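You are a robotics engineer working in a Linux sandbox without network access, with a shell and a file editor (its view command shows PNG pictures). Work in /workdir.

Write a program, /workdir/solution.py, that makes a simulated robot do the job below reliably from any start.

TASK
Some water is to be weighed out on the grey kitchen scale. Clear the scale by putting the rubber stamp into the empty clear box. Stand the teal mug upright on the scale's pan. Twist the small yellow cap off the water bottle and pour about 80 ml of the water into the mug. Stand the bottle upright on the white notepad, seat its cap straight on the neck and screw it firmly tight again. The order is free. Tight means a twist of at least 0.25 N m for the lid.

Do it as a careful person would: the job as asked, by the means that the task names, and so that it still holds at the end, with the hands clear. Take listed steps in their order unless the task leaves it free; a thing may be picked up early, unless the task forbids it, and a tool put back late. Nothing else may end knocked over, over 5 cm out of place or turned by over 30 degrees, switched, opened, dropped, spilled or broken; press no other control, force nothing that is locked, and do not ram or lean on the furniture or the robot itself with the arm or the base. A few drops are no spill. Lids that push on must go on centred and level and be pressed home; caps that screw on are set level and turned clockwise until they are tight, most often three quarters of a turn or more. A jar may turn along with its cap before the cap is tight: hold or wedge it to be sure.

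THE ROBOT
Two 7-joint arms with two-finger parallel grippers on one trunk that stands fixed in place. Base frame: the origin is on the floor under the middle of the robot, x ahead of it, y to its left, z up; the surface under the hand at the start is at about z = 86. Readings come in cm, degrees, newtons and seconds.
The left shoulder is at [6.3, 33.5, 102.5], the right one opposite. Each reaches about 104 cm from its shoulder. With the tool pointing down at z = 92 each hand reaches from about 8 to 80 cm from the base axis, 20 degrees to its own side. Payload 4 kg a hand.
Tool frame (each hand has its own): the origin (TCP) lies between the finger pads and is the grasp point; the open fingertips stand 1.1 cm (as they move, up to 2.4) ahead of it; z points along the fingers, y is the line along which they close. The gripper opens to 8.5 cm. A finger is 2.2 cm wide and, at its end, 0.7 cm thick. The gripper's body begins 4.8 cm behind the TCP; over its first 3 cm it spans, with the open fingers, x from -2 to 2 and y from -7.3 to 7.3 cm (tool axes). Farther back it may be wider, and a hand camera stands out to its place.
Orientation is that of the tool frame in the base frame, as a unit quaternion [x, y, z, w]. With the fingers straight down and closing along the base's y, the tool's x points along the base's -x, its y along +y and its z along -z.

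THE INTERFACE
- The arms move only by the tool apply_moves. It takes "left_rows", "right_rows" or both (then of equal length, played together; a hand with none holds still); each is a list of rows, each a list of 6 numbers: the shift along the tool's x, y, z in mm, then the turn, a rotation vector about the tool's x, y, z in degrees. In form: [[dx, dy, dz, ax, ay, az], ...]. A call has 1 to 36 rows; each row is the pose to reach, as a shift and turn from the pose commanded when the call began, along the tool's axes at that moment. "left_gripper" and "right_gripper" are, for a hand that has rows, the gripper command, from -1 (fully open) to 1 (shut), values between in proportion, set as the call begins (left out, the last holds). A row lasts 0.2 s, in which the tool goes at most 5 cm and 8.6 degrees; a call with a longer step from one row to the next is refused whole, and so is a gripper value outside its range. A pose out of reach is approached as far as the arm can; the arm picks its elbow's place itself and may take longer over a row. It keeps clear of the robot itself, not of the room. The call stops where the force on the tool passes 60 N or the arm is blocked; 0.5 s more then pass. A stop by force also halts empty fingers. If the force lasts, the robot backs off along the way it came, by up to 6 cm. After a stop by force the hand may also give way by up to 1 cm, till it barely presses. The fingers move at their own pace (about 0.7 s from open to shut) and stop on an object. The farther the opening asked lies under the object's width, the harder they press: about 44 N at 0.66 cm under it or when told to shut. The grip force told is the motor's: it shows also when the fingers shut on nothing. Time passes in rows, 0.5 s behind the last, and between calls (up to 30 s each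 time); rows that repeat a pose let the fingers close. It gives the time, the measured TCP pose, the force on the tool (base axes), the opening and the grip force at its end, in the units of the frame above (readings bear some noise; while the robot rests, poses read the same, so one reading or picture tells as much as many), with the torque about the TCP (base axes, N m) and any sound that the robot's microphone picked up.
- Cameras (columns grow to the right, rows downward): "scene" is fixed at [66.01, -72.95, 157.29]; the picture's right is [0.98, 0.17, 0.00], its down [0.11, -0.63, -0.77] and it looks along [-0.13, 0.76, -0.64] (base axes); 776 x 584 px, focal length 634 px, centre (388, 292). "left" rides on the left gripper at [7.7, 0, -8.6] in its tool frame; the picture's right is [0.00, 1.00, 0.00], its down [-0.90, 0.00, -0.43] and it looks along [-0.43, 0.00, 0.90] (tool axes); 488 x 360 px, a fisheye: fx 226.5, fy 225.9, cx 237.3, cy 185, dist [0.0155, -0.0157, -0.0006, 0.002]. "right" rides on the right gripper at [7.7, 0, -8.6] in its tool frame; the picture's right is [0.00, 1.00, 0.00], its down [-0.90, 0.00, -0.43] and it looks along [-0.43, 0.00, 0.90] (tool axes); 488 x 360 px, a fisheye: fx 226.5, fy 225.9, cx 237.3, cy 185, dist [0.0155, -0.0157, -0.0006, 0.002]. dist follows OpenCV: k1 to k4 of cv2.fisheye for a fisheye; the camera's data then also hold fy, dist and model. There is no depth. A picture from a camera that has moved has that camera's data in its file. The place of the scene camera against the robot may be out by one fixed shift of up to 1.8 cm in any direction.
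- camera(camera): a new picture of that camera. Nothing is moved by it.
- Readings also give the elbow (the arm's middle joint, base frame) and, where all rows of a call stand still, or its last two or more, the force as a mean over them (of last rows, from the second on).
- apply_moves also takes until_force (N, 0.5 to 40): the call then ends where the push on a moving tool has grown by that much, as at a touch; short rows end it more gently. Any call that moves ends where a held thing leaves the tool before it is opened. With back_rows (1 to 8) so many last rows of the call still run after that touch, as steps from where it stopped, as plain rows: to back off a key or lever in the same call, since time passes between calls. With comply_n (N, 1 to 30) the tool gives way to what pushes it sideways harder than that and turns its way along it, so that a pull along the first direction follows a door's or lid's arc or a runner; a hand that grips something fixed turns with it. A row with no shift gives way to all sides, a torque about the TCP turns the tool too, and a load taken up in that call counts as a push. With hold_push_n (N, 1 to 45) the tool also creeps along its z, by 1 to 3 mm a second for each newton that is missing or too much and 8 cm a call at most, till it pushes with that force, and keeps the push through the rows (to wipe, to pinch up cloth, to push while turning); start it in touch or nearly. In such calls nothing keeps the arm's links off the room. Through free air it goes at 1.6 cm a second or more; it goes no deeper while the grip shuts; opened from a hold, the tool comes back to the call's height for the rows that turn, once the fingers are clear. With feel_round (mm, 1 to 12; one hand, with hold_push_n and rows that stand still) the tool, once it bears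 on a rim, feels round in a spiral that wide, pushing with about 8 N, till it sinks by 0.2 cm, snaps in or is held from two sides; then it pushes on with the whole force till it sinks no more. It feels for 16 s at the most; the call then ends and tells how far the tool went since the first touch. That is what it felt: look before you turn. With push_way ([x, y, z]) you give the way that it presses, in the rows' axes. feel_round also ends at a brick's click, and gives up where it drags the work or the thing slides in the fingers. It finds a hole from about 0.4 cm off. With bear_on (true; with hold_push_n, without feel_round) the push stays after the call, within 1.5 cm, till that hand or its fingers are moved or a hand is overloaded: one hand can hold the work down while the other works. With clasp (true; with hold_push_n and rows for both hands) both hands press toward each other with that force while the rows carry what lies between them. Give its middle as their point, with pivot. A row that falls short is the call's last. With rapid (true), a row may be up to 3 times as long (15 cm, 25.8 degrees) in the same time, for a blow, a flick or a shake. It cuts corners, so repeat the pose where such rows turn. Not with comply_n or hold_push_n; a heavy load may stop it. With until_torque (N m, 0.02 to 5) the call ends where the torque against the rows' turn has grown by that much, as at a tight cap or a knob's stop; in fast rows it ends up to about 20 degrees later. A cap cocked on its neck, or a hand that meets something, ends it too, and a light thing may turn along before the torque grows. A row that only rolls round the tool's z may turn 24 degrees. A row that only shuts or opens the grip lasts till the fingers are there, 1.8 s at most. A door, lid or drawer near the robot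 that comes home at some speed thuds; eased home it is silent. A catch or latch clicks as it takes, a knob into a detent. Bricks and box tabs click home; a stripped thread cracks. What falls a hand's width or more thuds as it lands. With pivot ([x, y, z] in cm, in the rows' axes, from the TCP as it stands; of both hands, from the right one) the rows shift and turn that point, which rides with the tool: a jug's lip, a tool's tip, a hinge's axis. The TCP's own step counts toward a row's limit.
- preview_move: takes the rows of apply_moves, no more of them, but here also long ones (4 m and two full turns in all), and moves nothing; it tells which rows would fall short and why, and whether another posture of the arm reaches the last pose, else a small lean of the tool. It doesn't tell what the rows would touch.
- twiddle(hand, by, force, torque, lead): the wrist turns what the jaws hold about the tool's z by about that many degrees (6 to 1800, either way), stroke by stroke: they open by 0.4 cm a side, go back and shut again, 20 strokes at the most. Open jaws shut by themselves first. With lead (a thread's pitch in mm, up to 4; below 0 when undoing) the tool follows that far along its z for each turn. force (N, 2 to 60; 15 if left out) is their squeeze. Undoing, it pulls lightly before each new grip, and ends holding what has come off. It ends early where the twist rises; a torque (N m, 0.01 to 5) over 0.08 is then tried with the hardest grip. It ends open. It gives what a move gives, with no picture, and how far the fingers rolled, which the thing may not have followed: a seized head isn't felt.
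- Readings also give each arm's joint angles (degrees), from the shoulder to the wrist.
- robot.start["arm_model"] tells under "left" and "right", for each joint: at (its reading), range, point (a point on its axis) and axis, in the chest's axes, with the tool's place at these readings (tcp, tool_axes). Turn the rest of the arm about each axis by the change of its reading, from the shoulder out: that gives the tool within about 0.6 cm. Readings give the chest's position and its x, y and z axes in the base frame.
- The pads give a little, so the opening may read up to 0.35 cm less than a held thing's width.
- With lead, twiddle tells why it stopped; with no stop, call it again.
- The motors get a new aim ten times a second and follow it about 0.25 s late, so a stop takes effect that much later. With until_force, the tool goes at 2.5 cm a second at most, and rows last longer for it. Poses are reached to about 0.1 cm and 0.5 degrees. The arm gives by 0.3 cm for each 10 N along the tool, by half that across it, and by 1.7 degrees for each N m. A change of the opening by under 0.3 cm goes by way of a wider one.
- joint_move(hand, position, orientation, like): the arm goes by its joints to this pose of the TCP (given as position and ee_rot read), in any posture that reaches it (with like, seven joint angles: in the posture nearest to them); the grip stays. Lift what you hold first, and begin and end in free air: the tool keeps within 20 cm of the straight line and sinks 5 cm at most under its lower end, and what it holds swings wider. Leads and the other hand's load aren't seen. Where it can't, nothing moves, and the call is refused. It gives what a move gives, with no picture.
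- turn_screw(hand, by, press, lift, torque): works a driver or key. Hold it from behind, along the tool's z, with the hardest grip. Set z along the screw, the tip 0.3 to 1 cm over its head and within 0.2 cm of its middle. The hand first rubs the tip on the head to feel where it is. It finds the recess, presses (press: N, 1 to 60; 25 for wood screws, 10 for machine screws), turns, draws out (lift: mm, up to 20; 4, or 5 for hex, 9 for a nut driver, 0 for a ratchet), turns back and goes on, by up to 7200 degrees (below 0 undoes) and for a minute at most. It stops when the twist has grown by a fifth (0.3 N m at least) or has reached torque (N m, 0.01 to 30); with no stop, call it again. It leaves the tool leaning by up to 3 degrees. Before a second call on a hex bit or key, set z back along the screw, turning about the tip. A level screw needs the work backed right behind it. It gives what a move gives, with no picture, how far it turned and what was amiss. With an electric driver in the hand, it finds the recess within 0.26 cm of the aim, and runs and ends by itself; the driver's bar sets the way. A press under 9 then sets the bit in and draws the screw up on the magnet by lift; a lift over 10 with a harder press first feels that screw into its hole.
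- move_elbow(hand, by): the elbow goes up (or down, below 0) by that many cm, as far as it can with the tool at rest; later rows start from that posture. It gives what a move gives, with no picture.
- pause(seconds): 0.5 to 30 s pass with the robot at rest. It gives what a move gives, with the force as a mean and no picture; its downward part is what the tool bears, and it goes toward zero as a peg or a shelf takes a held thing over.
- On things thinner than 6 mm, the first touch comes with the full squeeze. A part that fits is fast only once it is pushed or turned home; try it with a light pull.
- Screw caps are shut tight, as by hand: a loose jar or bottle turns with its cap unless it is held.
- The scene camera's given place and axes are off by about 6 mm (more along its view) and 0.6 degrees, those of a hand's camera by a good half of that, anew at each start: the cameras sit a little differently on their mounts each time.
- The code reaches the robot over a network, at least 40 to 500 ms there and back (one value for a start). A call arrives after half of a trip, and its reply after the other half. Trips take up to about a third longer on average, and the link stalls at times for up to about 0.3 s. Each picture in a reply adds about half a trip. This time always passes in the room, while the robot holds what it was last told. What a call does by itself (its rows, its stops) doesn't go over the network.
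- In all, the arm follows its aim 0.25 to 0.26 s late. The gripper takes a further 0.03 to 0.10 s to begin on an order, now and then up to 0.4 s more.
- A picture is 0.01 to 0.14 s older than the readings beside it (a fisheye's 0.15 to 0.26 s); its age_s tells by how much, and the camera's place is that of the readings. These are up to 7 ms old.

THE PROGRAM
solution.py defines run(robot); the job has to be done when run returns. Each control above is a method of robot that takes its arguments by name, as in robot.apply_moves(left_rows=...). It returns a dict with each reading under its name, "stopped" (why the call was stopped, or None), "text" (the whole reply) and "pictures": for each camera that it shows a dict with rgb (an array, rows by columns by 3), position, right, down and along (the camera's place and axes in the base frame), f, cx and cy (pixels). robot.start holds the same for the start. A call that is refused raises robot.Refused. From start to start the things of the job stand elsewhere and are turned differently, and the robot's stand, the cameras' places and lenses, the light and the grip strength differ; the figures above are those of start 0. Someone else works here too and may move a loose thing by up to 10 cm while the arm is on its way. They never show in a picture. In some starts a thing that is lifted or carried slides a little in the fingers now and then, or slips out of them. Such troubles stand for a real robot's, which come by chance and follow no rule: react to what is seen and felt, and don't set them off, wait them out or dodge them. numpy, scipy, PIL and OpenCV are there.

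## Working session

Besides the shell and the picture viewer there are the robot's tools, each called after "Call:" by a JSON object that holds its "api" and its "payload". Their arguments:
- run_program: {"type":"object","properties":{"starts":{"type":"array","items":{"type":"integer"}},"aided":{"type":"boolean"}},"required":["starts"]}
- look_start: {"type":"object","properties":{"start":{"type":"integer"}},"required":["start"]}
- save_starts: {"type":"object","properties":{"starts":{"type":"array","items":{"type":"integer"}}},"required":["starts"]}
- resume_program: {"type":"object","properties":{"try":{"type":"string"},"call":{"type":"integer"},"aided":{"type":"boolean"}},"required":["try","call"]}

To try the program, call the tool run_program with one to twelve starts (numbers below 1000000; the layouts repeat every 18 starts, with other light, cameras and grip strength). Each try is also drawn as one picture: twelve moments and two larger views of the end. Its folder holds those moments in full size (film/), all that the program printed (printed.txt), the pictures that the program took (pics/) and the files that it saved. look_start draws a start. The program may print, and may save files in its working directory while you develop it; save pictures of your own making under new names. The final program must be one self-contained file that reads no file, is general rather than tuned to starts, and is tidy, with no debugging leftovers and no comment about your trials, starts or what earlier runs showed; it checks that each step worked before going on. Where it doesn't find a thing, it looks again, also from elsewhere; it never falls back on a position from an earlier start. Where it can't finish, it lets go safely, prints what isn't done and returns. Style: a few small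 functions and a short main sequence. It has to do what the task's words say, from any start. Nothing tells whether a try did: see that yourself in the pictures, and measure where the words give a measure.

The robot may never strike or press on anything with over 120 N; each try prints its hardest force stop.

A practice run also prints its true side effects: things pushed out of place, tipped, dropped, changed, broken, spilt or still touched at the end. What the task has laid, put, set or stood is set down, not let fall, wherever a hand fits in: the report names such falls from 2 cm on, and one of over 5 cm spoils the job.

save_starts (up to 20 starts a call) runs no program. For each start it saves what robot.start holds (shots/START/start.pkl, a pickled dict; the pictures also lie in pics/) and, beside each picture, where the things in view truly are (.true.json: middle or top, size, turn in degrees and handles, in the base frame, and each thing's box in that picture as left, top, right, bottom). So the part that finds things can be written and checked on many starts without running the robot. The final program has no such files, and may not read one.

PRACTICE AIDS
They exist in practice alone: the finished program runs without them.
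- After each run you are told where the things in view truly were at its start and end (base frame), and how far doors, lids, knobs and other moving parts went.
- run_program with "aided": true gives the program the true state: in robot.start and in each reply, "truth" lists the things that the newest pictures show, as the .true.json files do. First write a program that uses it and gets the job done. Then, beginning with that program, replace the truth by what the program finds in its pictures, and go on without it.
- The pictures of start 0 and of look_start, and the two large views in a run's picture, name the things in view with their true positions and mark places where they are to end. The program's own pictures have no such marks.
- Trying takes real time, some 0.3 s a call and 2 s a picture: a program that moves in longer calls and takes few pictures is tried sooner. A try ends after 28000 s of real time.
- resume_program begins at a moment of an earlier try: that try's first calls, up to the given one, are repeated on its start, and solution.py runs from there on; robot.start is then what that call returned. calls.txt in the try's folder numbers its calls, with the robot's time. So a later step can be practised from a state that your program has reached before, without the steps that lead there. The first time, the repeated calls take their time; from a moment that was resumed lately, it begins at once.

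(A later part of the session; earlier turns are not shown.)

View /workdir/pics/m0.png

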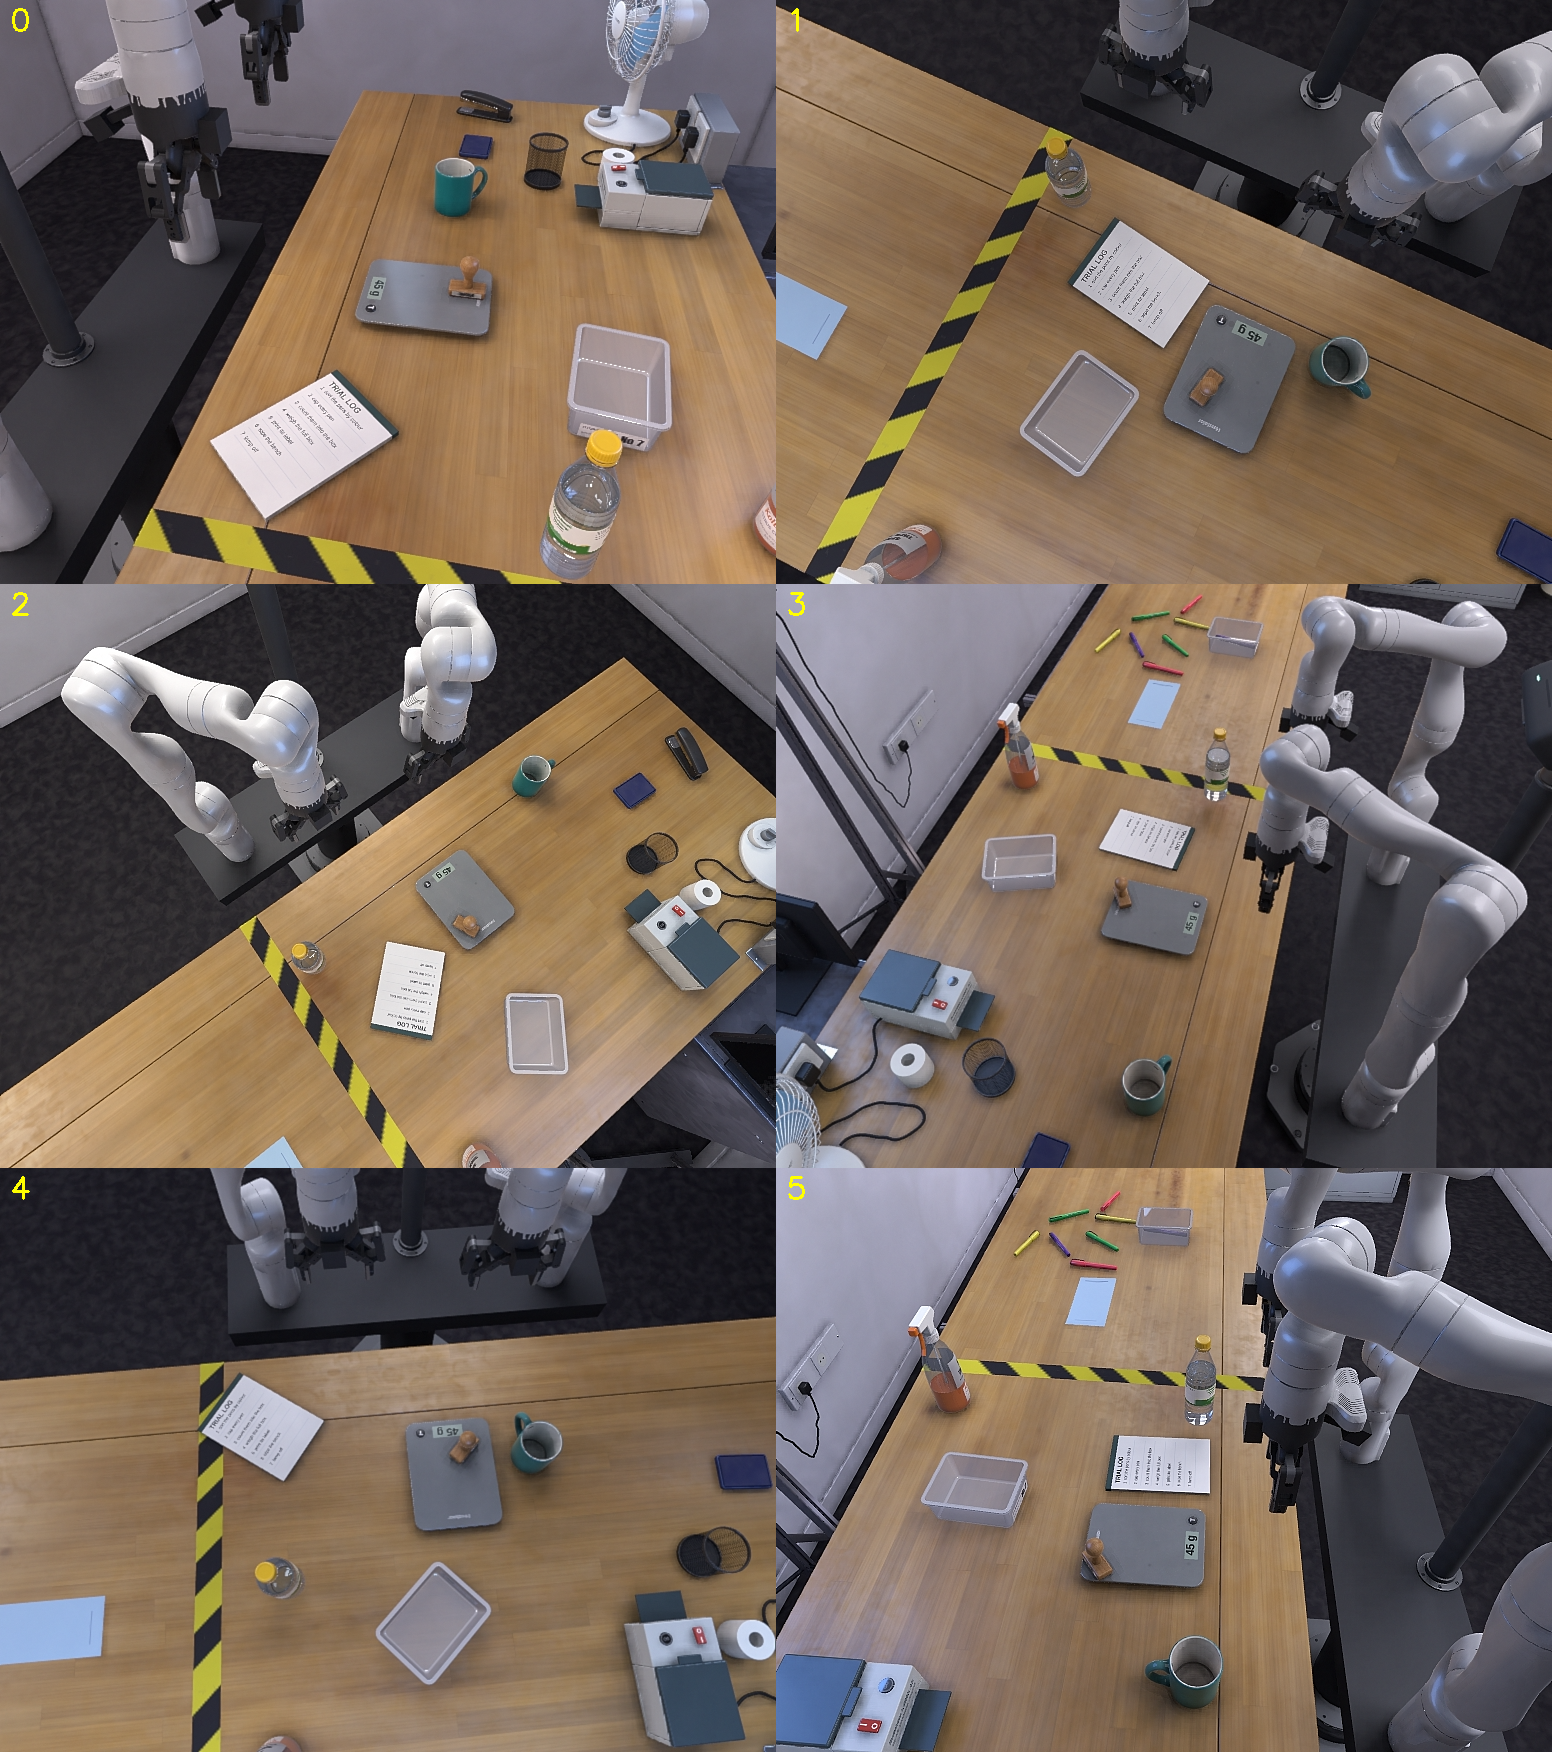

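View /workdir/pics/m1.png

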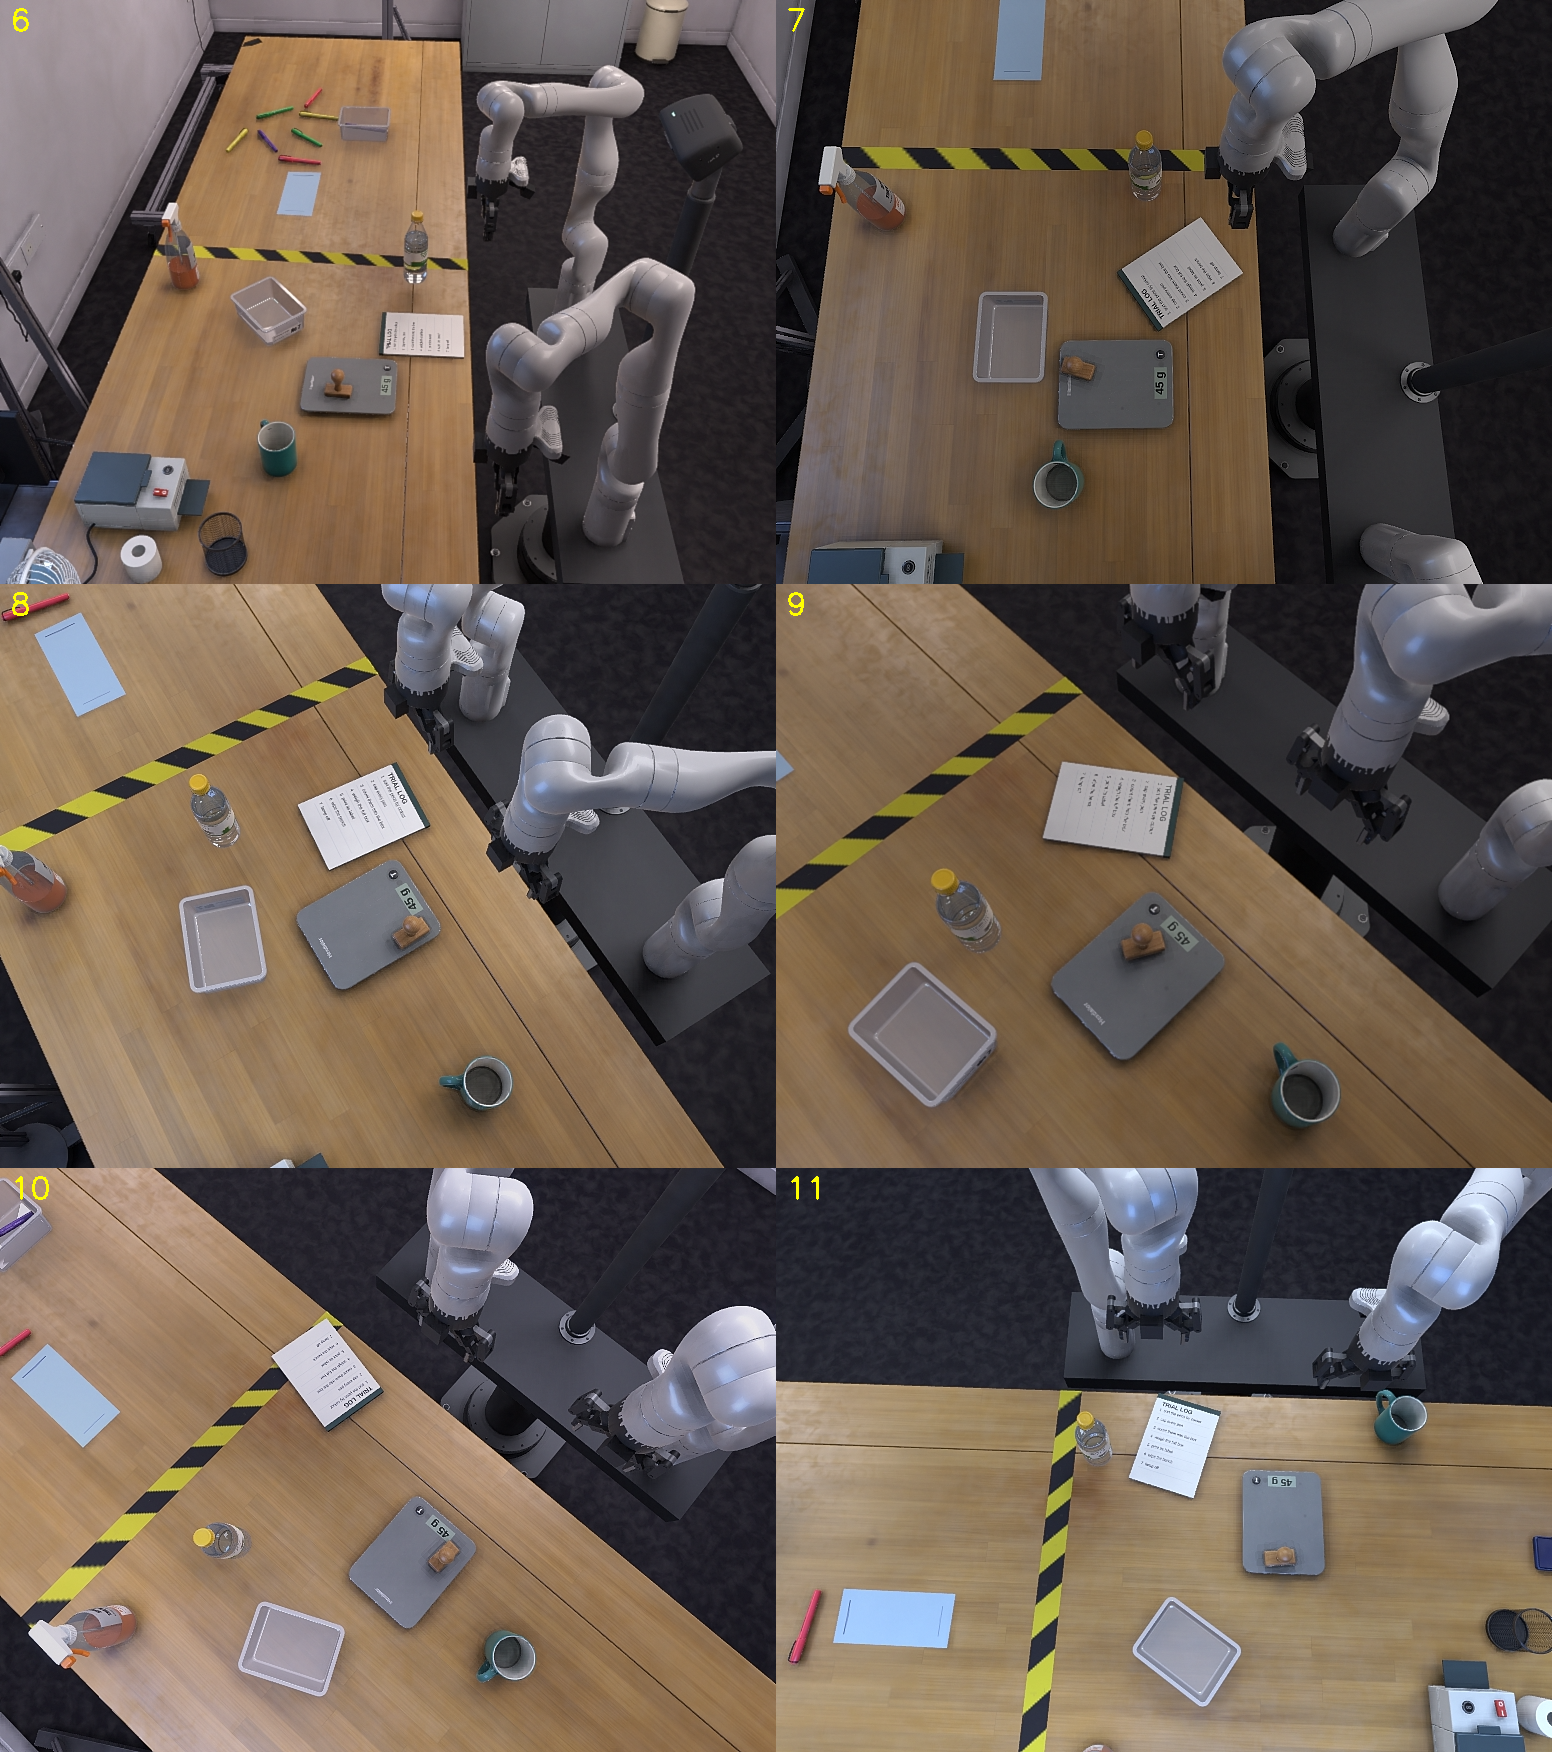

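View /workdir/pics/m2.png

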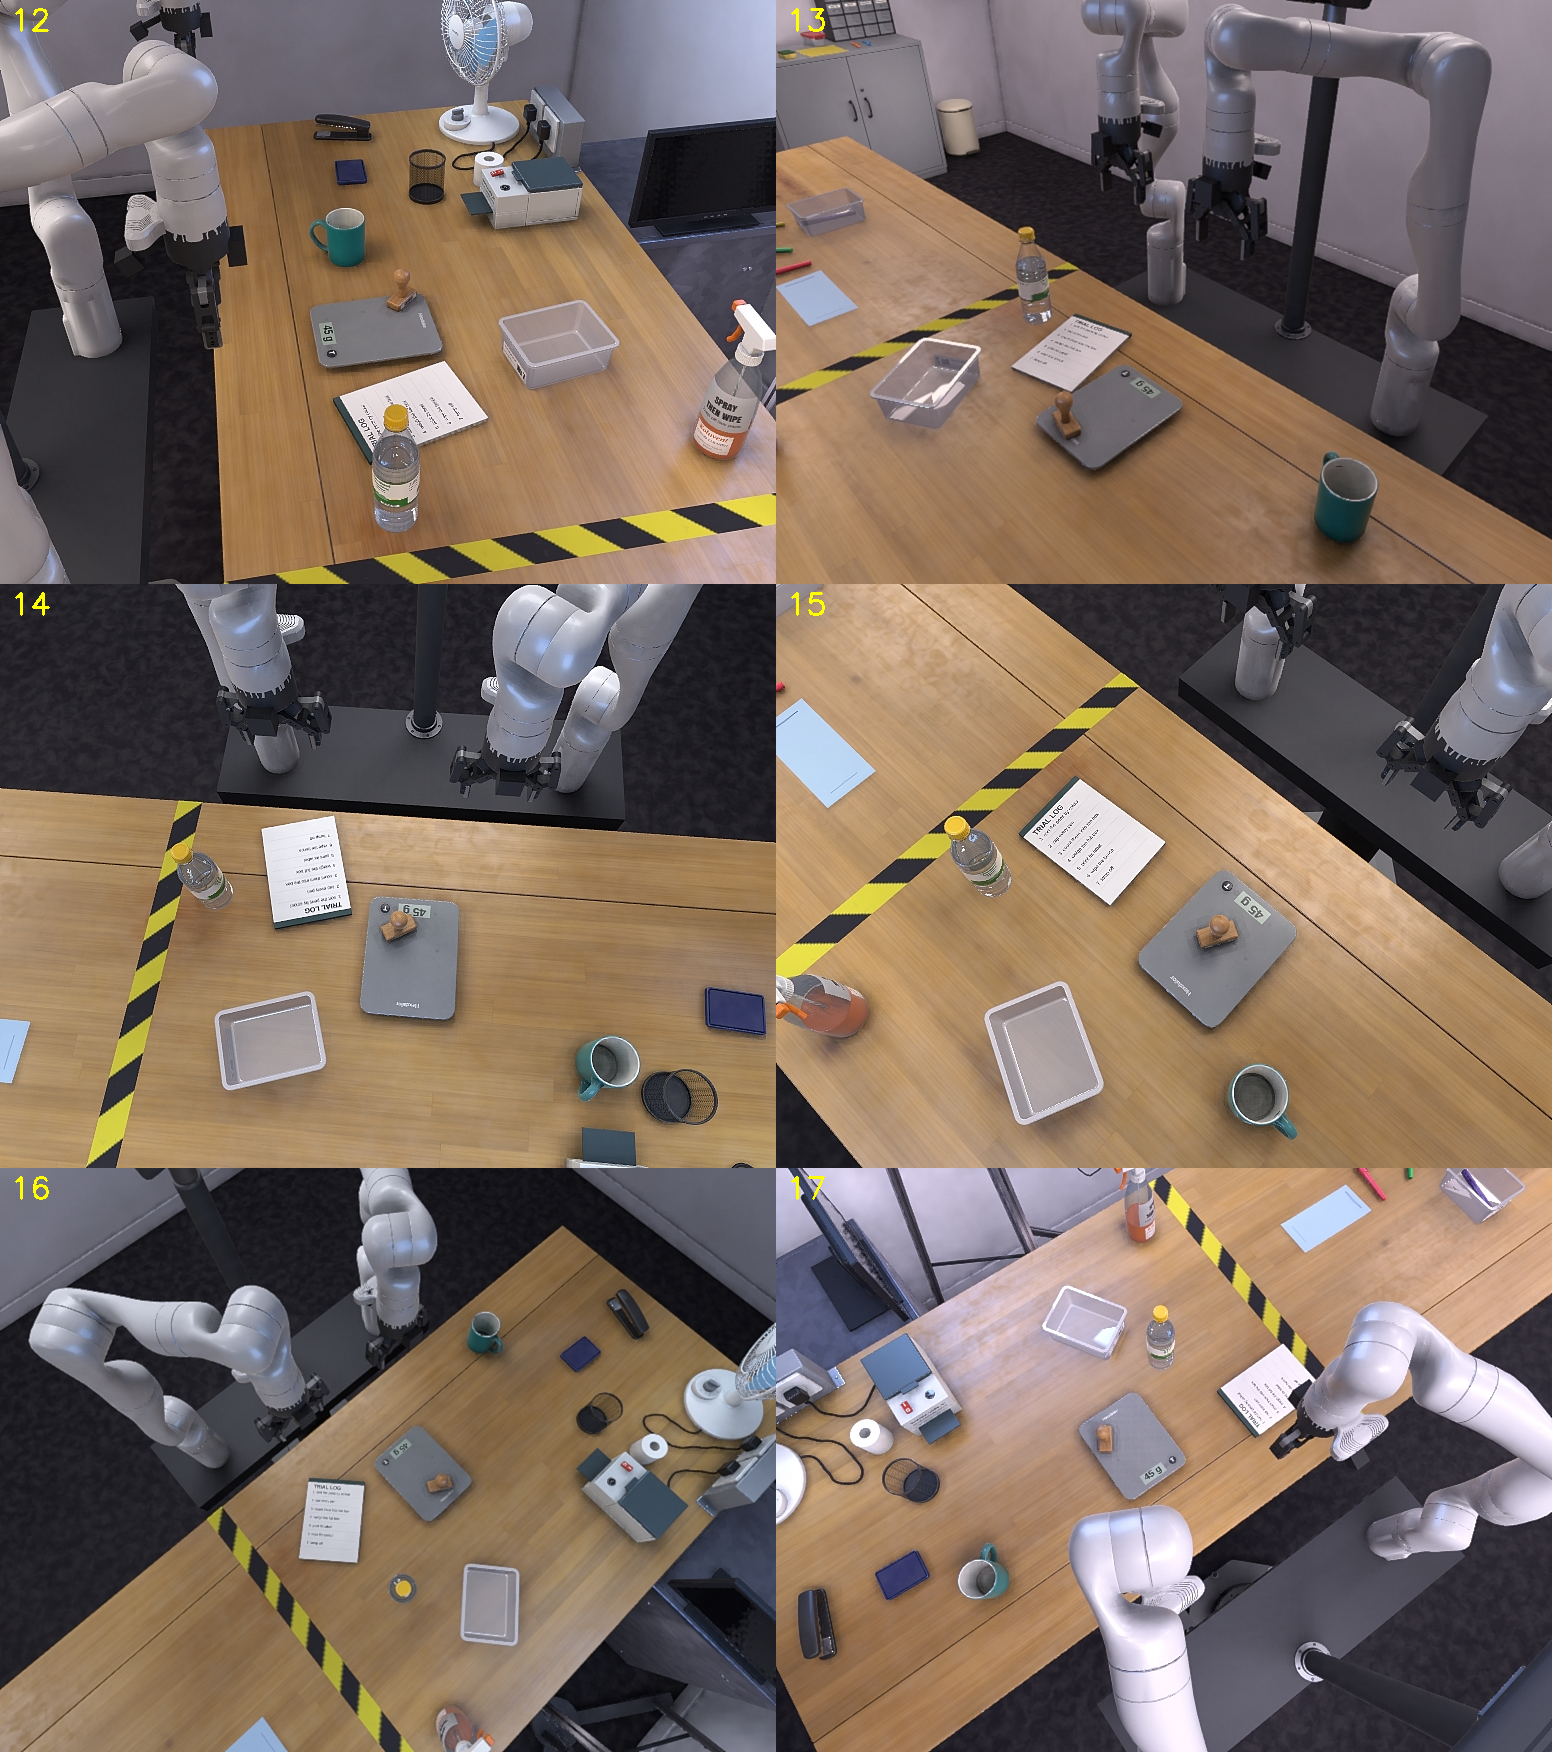

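```bash
cd /workdir && mkdir -p dev && cat > dev/kin.py <<'EOF'
import pickle, numpy as np
from scipy.spatial.transform import Rotation as Rot
from scipy.optimize import least_squares
D=pickle.load(open('/workdir/shots/0/start.pkl','rb'))
M=D['arm_model']; CH=np.array(D['chest position'])
def fk(side,q):
    m=M[side]; R=np.eye(3); t=np.zeros(3); pts=[]
    for i in range(7):
        p=np.array(m['point'][i]); a=np.array(m['axis'][i]); a/=np.linalg.norm(a)
        pts.append(R@p+t+CH)
        r=Rot.from_rotvec(a*np.radians(q[i]-m['at'][i])).as_matrix()
        t=t+R@(p-r@p); R=R@r
    return R@np.array(m['tcp'])+t+CH, R@np.array(m['tool_axes']).T, np.array(pts)
if __name__=='__main__':
    np.set_printoptions(precision=2,suppress=True)
    for side in ['left','right']:
        for q in ([0,0,0,90,0,90,0],[0,0,0,90,0,90,90],[0,0,0,90,0,0,0],[0,0,0,0,0,0,0]):
            p,R,pts=fk(side,q); print(side,q,p,'x',R[:,0],'z',R[:,2],pts[3],pts[5])
EOF
python3 dev/kin.py
python3 -c "
import pickle,cv2,numpy as np
ims=[]
for s in [1,4,8,11,13,14]:
    d=pickle.load(open(f'/workdir/shots/{s}/start.pkl','rb'))
    for c in ['right','left']:
        ims.append(d['pictures'][c]['rgb'][:,:,::-1].copy())
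        p=d['pictures'][c]; print(s,c,p['f'],p['fy'],p['cx'],p['cy'],p['dist'],p['position']-d[c+'_position'],p['along'])
cv2.imwrite(f'/workdir/pics/h.png',np.vstack([np.hstack(ims[i:i+4]) for i in (0,4,8)]))
d=pickle.load(open(f'/workdir/shots/12/start.pkl','rb'))['pictures']['scene']['rgb'][:,:,::-1]
e=pickle.load(open(f'/workdir/shots/0/start.pkl','rb'))['pictures']['scene']['rgb'][:,:,::-1]
f=pickle.load(open(f'/workdir/shots/13/start.pkl','rb'))['pictures']['scene']['rgb'][:,:,::-1]
z=lambda a:cv2.resize(a,None,fx=4,fy=4,interpolation=cv2.INTER_CUBIC)
cv2.imwrite('/workdir/pics/z.png',np.vstack([np.hstack([z(d[380:540,330:460]),z(e[424:584,520:650]),z(f[200:360,200:330])]),np.hstack([z(d[200:360,300:430]),z(e[150:310,380:510]),z(f[340:500,260:390])])]))
"
```

```text
left [0, 0, 0, 90, 0, 90, 0] [ 37.43  32.88 113.62] x [ 1. -0. -0.] z [-0. -0. -1.] [  5.99  33.54 144.56] [ 37.43  32.88 144.57]
left [0, 0, 0, 90, 0, 90, 90] [ 37.43  32.87 113.62] x [-0. -1.  0.] z [-0. -0. -1.] [  5.99  33.54 144.56] [ 37.43  32.88 144.57]
left [0, 0, 0, 90, 0, 0, 0] [ 68.38  32.88 144.56] x [ 0. -0.  1.] z [ 1.  0. -0.] [  5.99  33.54 144.56] [ 37.43  32.88 144.57]
left [0, 0, 0, 0, 0, 0, 0] [  6.    32.88 206.95] x [-1. -0.  0.] z [ 0. -0.  1.] [  5.99  33.54 144.56] [  5.99  32.88 176.  ]
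right [0, 0, 0, 90, 0, 90, 0] [ 37.43 -32.86 113.62] x [ 1.  0. -0.] z [-0.  0. -1.] [  5.99 -33.54 144.57] [ 37.43 -32.88 144.57]
right [0, 0, 0, 90, 0, 90, 90] [ 37.43 -32.87 113.62] x [-0.  1.  0.] z [-0.  0. -1.] [  5.99 -33.54 144.57] [ 37.43 -32.88 144.57]
right [0, 0, 0, 90, 0, 0, 0] [ 68.38 -32.86 144.56] x [ 0. -0.  1.] z [ 1.  0. -0.] [  5.99 -33.54 144.57] [ 37.43 -32.88 144.57]
right [0, 0, 0, 0, 0, 0, 0] [  6.   -32.86 206.96] x [-1. -0.  0.] z [0. 0. 1.] [  5.99 -33.54 144.57] [  5.99 -32.88 176.01]
1 right 226.5 225.9 237.3 185.0 [ 0.0155 -0.0157 -0.0006  0.002 ] [-7.74  0.09  8.66] [ 4.304e-01 -5.000e-04 -9.026e-01]
1 left 226.5 225.9 237.3 185.0 [ 0.0155 -0.0157 -0.0006  0.002 ] [-7.61 -0.05  8.63] [ 0.4301 -0.0011 -0.9028]
4 right 226.5 225.9 237.3 185.0 [ 0.0155 -0.0157 -0.0006  0.002 ] [-7.6   0.09  8.67] [ 4.284e-01 -4.000e-04 -9.037e-01]
4 left 226.5 225.9 237.3 185.0 [ 0.0155 -0.0157 -0.0006  0.002 ] [-7.71 -0.07  8.62] [ 4.285e-01 -5.000e-04 -9.036e-01]
8 right 226.5 225.9 237.3 185.0 [ 0.0155 -0.0157 -0.0006  0.002 ] [-7.62  0.12  8.68] [ 4.308e-01  1.000e-04 -9.025e-01]
8 left 226.5 225.9 237.3 185.0 [ 0.0155 -0.0157 -0.0006  0.002 ] [-7.64 -0.08  8.65] [ 4.307e-01  4.000e-04 -9.026e-01]
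11 right 226.5 225.9 237.3 185.0 [ 0.0155 -0.0157 -0.0006  0.002 ] [-7.7  -0.07  8.66] [ 0.4299  0.0014 -0.9029]
11 left 226.5 225.9 237.3 185.0 [ 0.0155 -0.0157 -0.0006  0.002 ] [-7.7   0.06  8.63] [ 4.294e-01  8.000e-04 -9.031e-01]
13 right 226.5 225.9 237.3 185.0 [ 0.0155 -0.0157 -0.0006  0.002 ] [-7.75 -0.03  8.66] [ 0.43    0.0015 -0.9029]
13 left 226.5 225.9 237.3 185.0 [ 0.0155 -0.0157 -0.0006  0.002 ] [-7.65  0.04  8.62] [ 0.4298  0.0014 -0.9029]
14 right 226.5 225.9 237.3 185.0 [ 0.0155 -0.0157 -0.0006  0.002 ] [-7.75  0.07  8.66] [ 0.4305 -0.0011 -0.9026]
14 left 226.5 225.9 237.3 185.0 [ 0.0155 -0.0157 -0.0006  0.002 ] [-7.64  0.01  8.6 ] [ 0.4307 -0.0013 -0.9025]
```

View /workdir/pics/h.png

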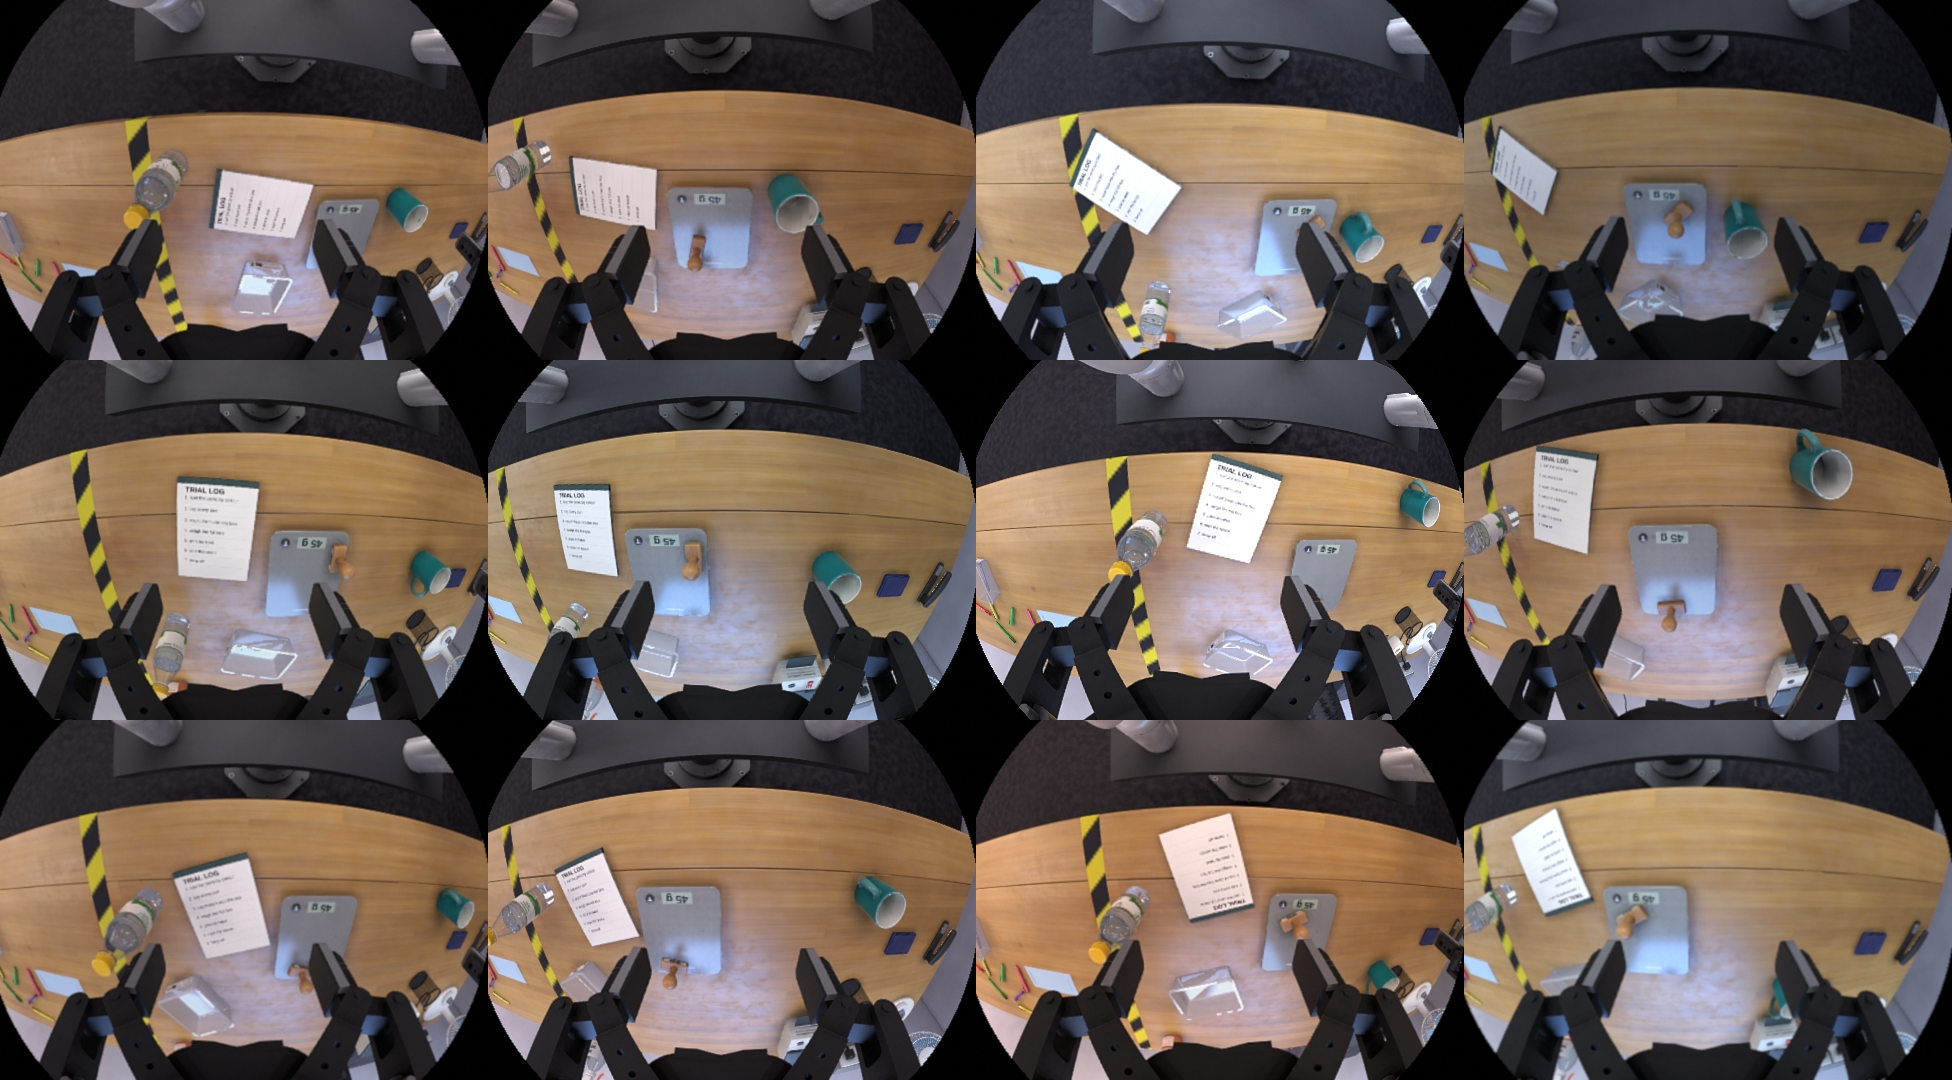

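View /workdir/pics/z.png

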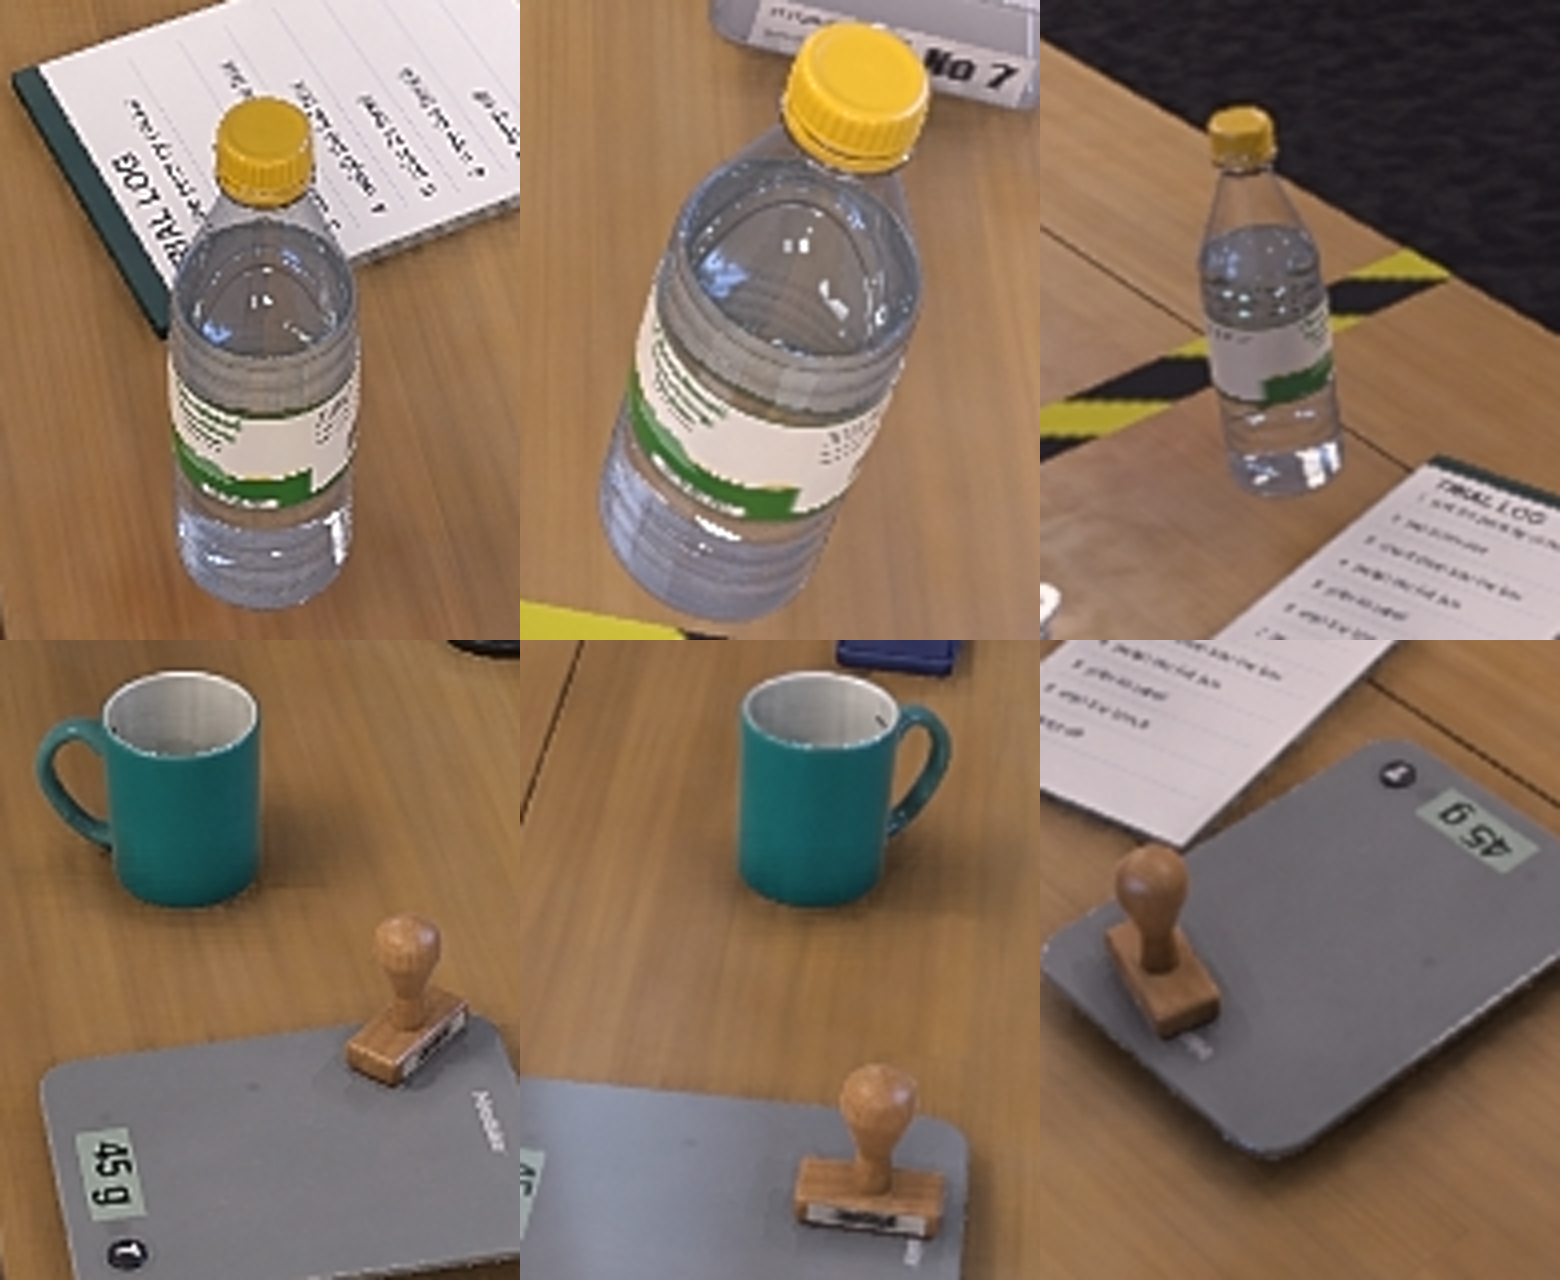

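```bash
cd /workdir && cat > dev/base.py <<'EOF'
import numpy as np
import cv2
from scipy.spatial.transform import Rotation as Rot

UP = np.array([0.0, 0.0, 1.0])
SHOULDER = {"left": np.array([6.0, 33.0, 102.5]), "right": np.array([6.0, -33.0, 102.5])}
np.set_printoptions(precision=2, suppress=True)

def heading(deg):
    return np.array([np.cos(np.radians(deg)), np.sin(np.radians(deg)), 0.0])

def bearing(v):
    return np.degrees(np.arctan2(v[1], v[0]))

def wrap(a):
    return (a + 180) % 360 - 180

def at(p, z):
    return np.array([p[0], p[1], z], float)

def tool(yaw, lean=0.0):
    return Rot.from_euler("ZYX", [yaw, -lean, 180], degrees=True)

class Rig:
    def __init__(self, robot):
        self.robot, self.now = robot, robot.start
        self.T = {}
        self.note(robot.start)
    def note(self, r):
        tr = r.get("truth")
        if tr:
            for t in (tr["things"] if isinstance(tr, dict) else tr):
                self.T[t["name"]] = t
    def call(self, name, **kw):
        self.now = getattr(self.robot, name)(**kw)
        self.note(self.now)
        if self.now["stopped"]:
            print("  stopped:", self.now["stopped"])
        return self.now
    def look(self, cam):
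        r = self.robot.camera(camera=cam)
        self.note(r)
        return r["pictures"][cam]
    def pose(self, hand):
        return np.array(self.now[hand + "_position"]), Rot.from_quat(self.now[hand + "_ee_rot"])
    def follow(self, hand, poses, grip=None, **kw):
        for i in range(0, len(poses), 36):
            p0, r0 = self.pose(hand)
            rows = [[*(10 * r0.inv().apply(p - p0)), *(r0.inv() * r).as_rotvec(degrees=True)] for p, r in poses[i:i + 36]]
            kw[hand + "_rows"] = np.array(rows).tolist()
            if grip is not None:
                kw[hand + "_gripper"] = grip
            if self.call("apply_moves", **kw)["stopped"]:
                break
        return self.now
    def move(self, hand, p=None, r=None, step=4.0, turn=8.0, **kw):
        p0, r0 = self.pose(hand)
        p = p0 if p is None else np.array(p, float)
        w = np.zeros(3) if r is None else (r0.inv() * r).as_rotvec(degrees=True)
        n = int(max(np.linalg.norm(p - p0) / step, np.linalg.norm(w) / turn)) + 1
        return self.follow(hand, [(p0 + (p - p0) * k / n, r0 * Rot.from_rotvec(w * k / n, degrees=True)) for k in range(1, n + 1)], **kw)
    def grip(self, hand, gap, **kw):
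        return self.call("apply_moves", **{hand + "_rows": [[0] * 6], hand + "_gripper": 1 - 2 * gap / 8.5}, **kw)
    def show(self, tag, hand):
        n = self.now
        print(tag, "t", n["t"], *[f"{k}={n[hand + '_' + k]}" for k in ("position", "force", "torque", "finger_gap", "grip_force", "joint angles")])

def lean_for(hand, p, reach=71.0):
    yaw = bearing(p - SHOULDER[hand])
    for lean in range(0, 75, 3):
        if np.linalg.norm(p - 31 * tool(yaw, lean).apply(UP) - SHOULDER[hand]) < reach:
            break
    return lean
EOF
cat > dev/e1.py <<'EOF'

def run(robot):
    g = Rig(robot)
    print(type(robot.start["truth"]), robot.start["truth"])
    T = g.T
    g.move("left", [42, 22, 125], tool(-90)); g.move("left", [50, 22, 125], tool(0, 20))
    print(g.now["text"], list(g.now))
    g.move("right", [42, -22, 125], tool(90)); g.move("right", [50, -22, 125], tool(0, 20))
    g.show("r", "right")
    g.look("left"); g.look("right"); g.look("scene")
    g.move("right", [42, -40, 125], tool(0, 20))
    knob = np.array(T["rubber stamp"]["handles"][0]); box = np.array(T["plastic box"]["centre"])
    drop = at(box, 92.4)
    lean = lean_for("left", drop + 10 * UP)
    print("lean", lean)
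    R = tool(bearing(knob - SHOULDER["left"]), lean)
    g.move("left", knob + 14 * UP, R); g.look("left")
    g.move("left", knob + 6 * UP, R); g.look("left")
    knob = np.array(T["rubber stamp"]["handles"][0])
    g.move("left", knob, R, step=2); g.look("left")
    g.grip("left", 0); g.show("stamp", "left")
    g.move("left", knob + 9 * UP, step=2); g.look("left")
    R = tool(bearing(drop - SHOULDER["left"]), lean)
    g.move("left", drop + 10 * UP, R); g.look("left"); g.show("over box", "left")
    g.move("left", drop + 2 * UP, R, step=2)
    g.move("left", drop - 1 * UP, R, step=0.3, until_force=3); print(g.now["text"])
    g.grip("left", 5.5); g.move("left", drop + 10 * UP, R); g.look("left")
    print(T["rubber stamp"])
    # mug
    m = T["mug"]; h = np.array(m["handles"][0]); print(m)
    c = at(m["centre"], 95.5)
    az = bearing(c - SHOULDER["left"])
    g.move("left", c + 15 * UP, tool(az, 10)); g.look("left")
    m = T["mug"]; c = at(m["centre"], 95.5)
    side = 1 if wrap(m["yaw"] - az) < 0 else -1
    R = tool(az, 0)
    off = 3.7 * heading(az + 90 * side)
    g.move("left", c + off + 5 * UP, R, grip=0.1); g.look("left")
    g.move("left", c + off - 1.0 * UP, R, step=1.5); g.look("left")
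    g.grip("left", 0); g.show("mug", "left")
    g.move("left", c + off + 4 * UP, R, step=1.5); g.look("left"); print(T["mug"]); g.call("pause", seconds=2); g.show("mug up", "left")
    pan = np.array(T["kitchen scale pan"]["top"])
    g.move("left", pan + off + 11.5 * UP, R, step=2.5); g.look("left")
    g.move("left", pan + off + 7.5 * UP, R, step=0.3, until_force=4); g.show("mug down", "left")
    g.grip("left", 3.5); g.move("left", pan + off + 20 * UP, R); g.look("left"); print(T["mug"])
    g.move("left", [42, 30, 122], tool(-30, 0))
    # bottle
    b = at(T["water bottle"]["centre"], 97.0)
    yaw = next(y for y in range(20, 130, 5) if np.linalg.norm(b - 43 * tool(y, 80).apply(UP) - SHOULDER["right"]) > 38)
    print("yaw", yaw)
    R = tool(yaw, 80); back = -12 * heading(yaw)
    g.move("right", b + back + 20 * UP, R); g.show("r above", "right"); g.look("right")
    g.move("right", b + back, R); g.show("r pre", "right"); g.look("right"); g.look("scene")
    b = at(T["water bottle"]["centre"], 97.0)
    g.move("right", b + back / 2, R, step=2); g.look("right")
    g.move("right", b, R, step=2); g.look("right")
    g.grip("right", 0); g.show("bottle", "right"); g.look("right")
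    g.move("right", b + 4 * UP, R, step=1.5); g.call("pause", seconds=3); print(g.now["text"])
    spot = at(pan - [21, 0, 0], 97.0)
    R = tool(100, 80)
    g.move("right", spot + 4 * UP, R, step=2.5); g.show("spot", "right")
    g.move("right", spot - 1 * UP, R, step=0.3, until_force=5); g.show("down", "right"); g.look("right")
    print(T["water bottle"], T.get("lid"))
    L = tool(-40)
    g.move("left", at(spot, 117), L, grip=-0.3); g.look("left"); g.look("scene")
    print(T["water bottle"], T.get("lid"))
    cap = np.array(T["lid"]["centre"])
    g.move("left", cap + 5 * UP, L); g.look("left")
    g.move("left", cap + 1.5 * UP, L, step=1); g.look("left"); g.look("right"); g.show("at cap", "left")
    g.call("twiddle", hand="left", by=-900, force=20, torque=1.5, lead=-3); print(g.now["text"])
    g.look("left"); g.look("right"); print(T["water bottle"], T.get("lid"))
    g.move("left", g.pose("left")[0] + 4 * UP, step=0.5, until_force=8); g.show("lift", "left")
    g.look("left"); g.look("right"); g.look("scene"); print(T)
EOF
cat dev/base.py dev/e1.py > solution.py
```

```text
(no output)
```

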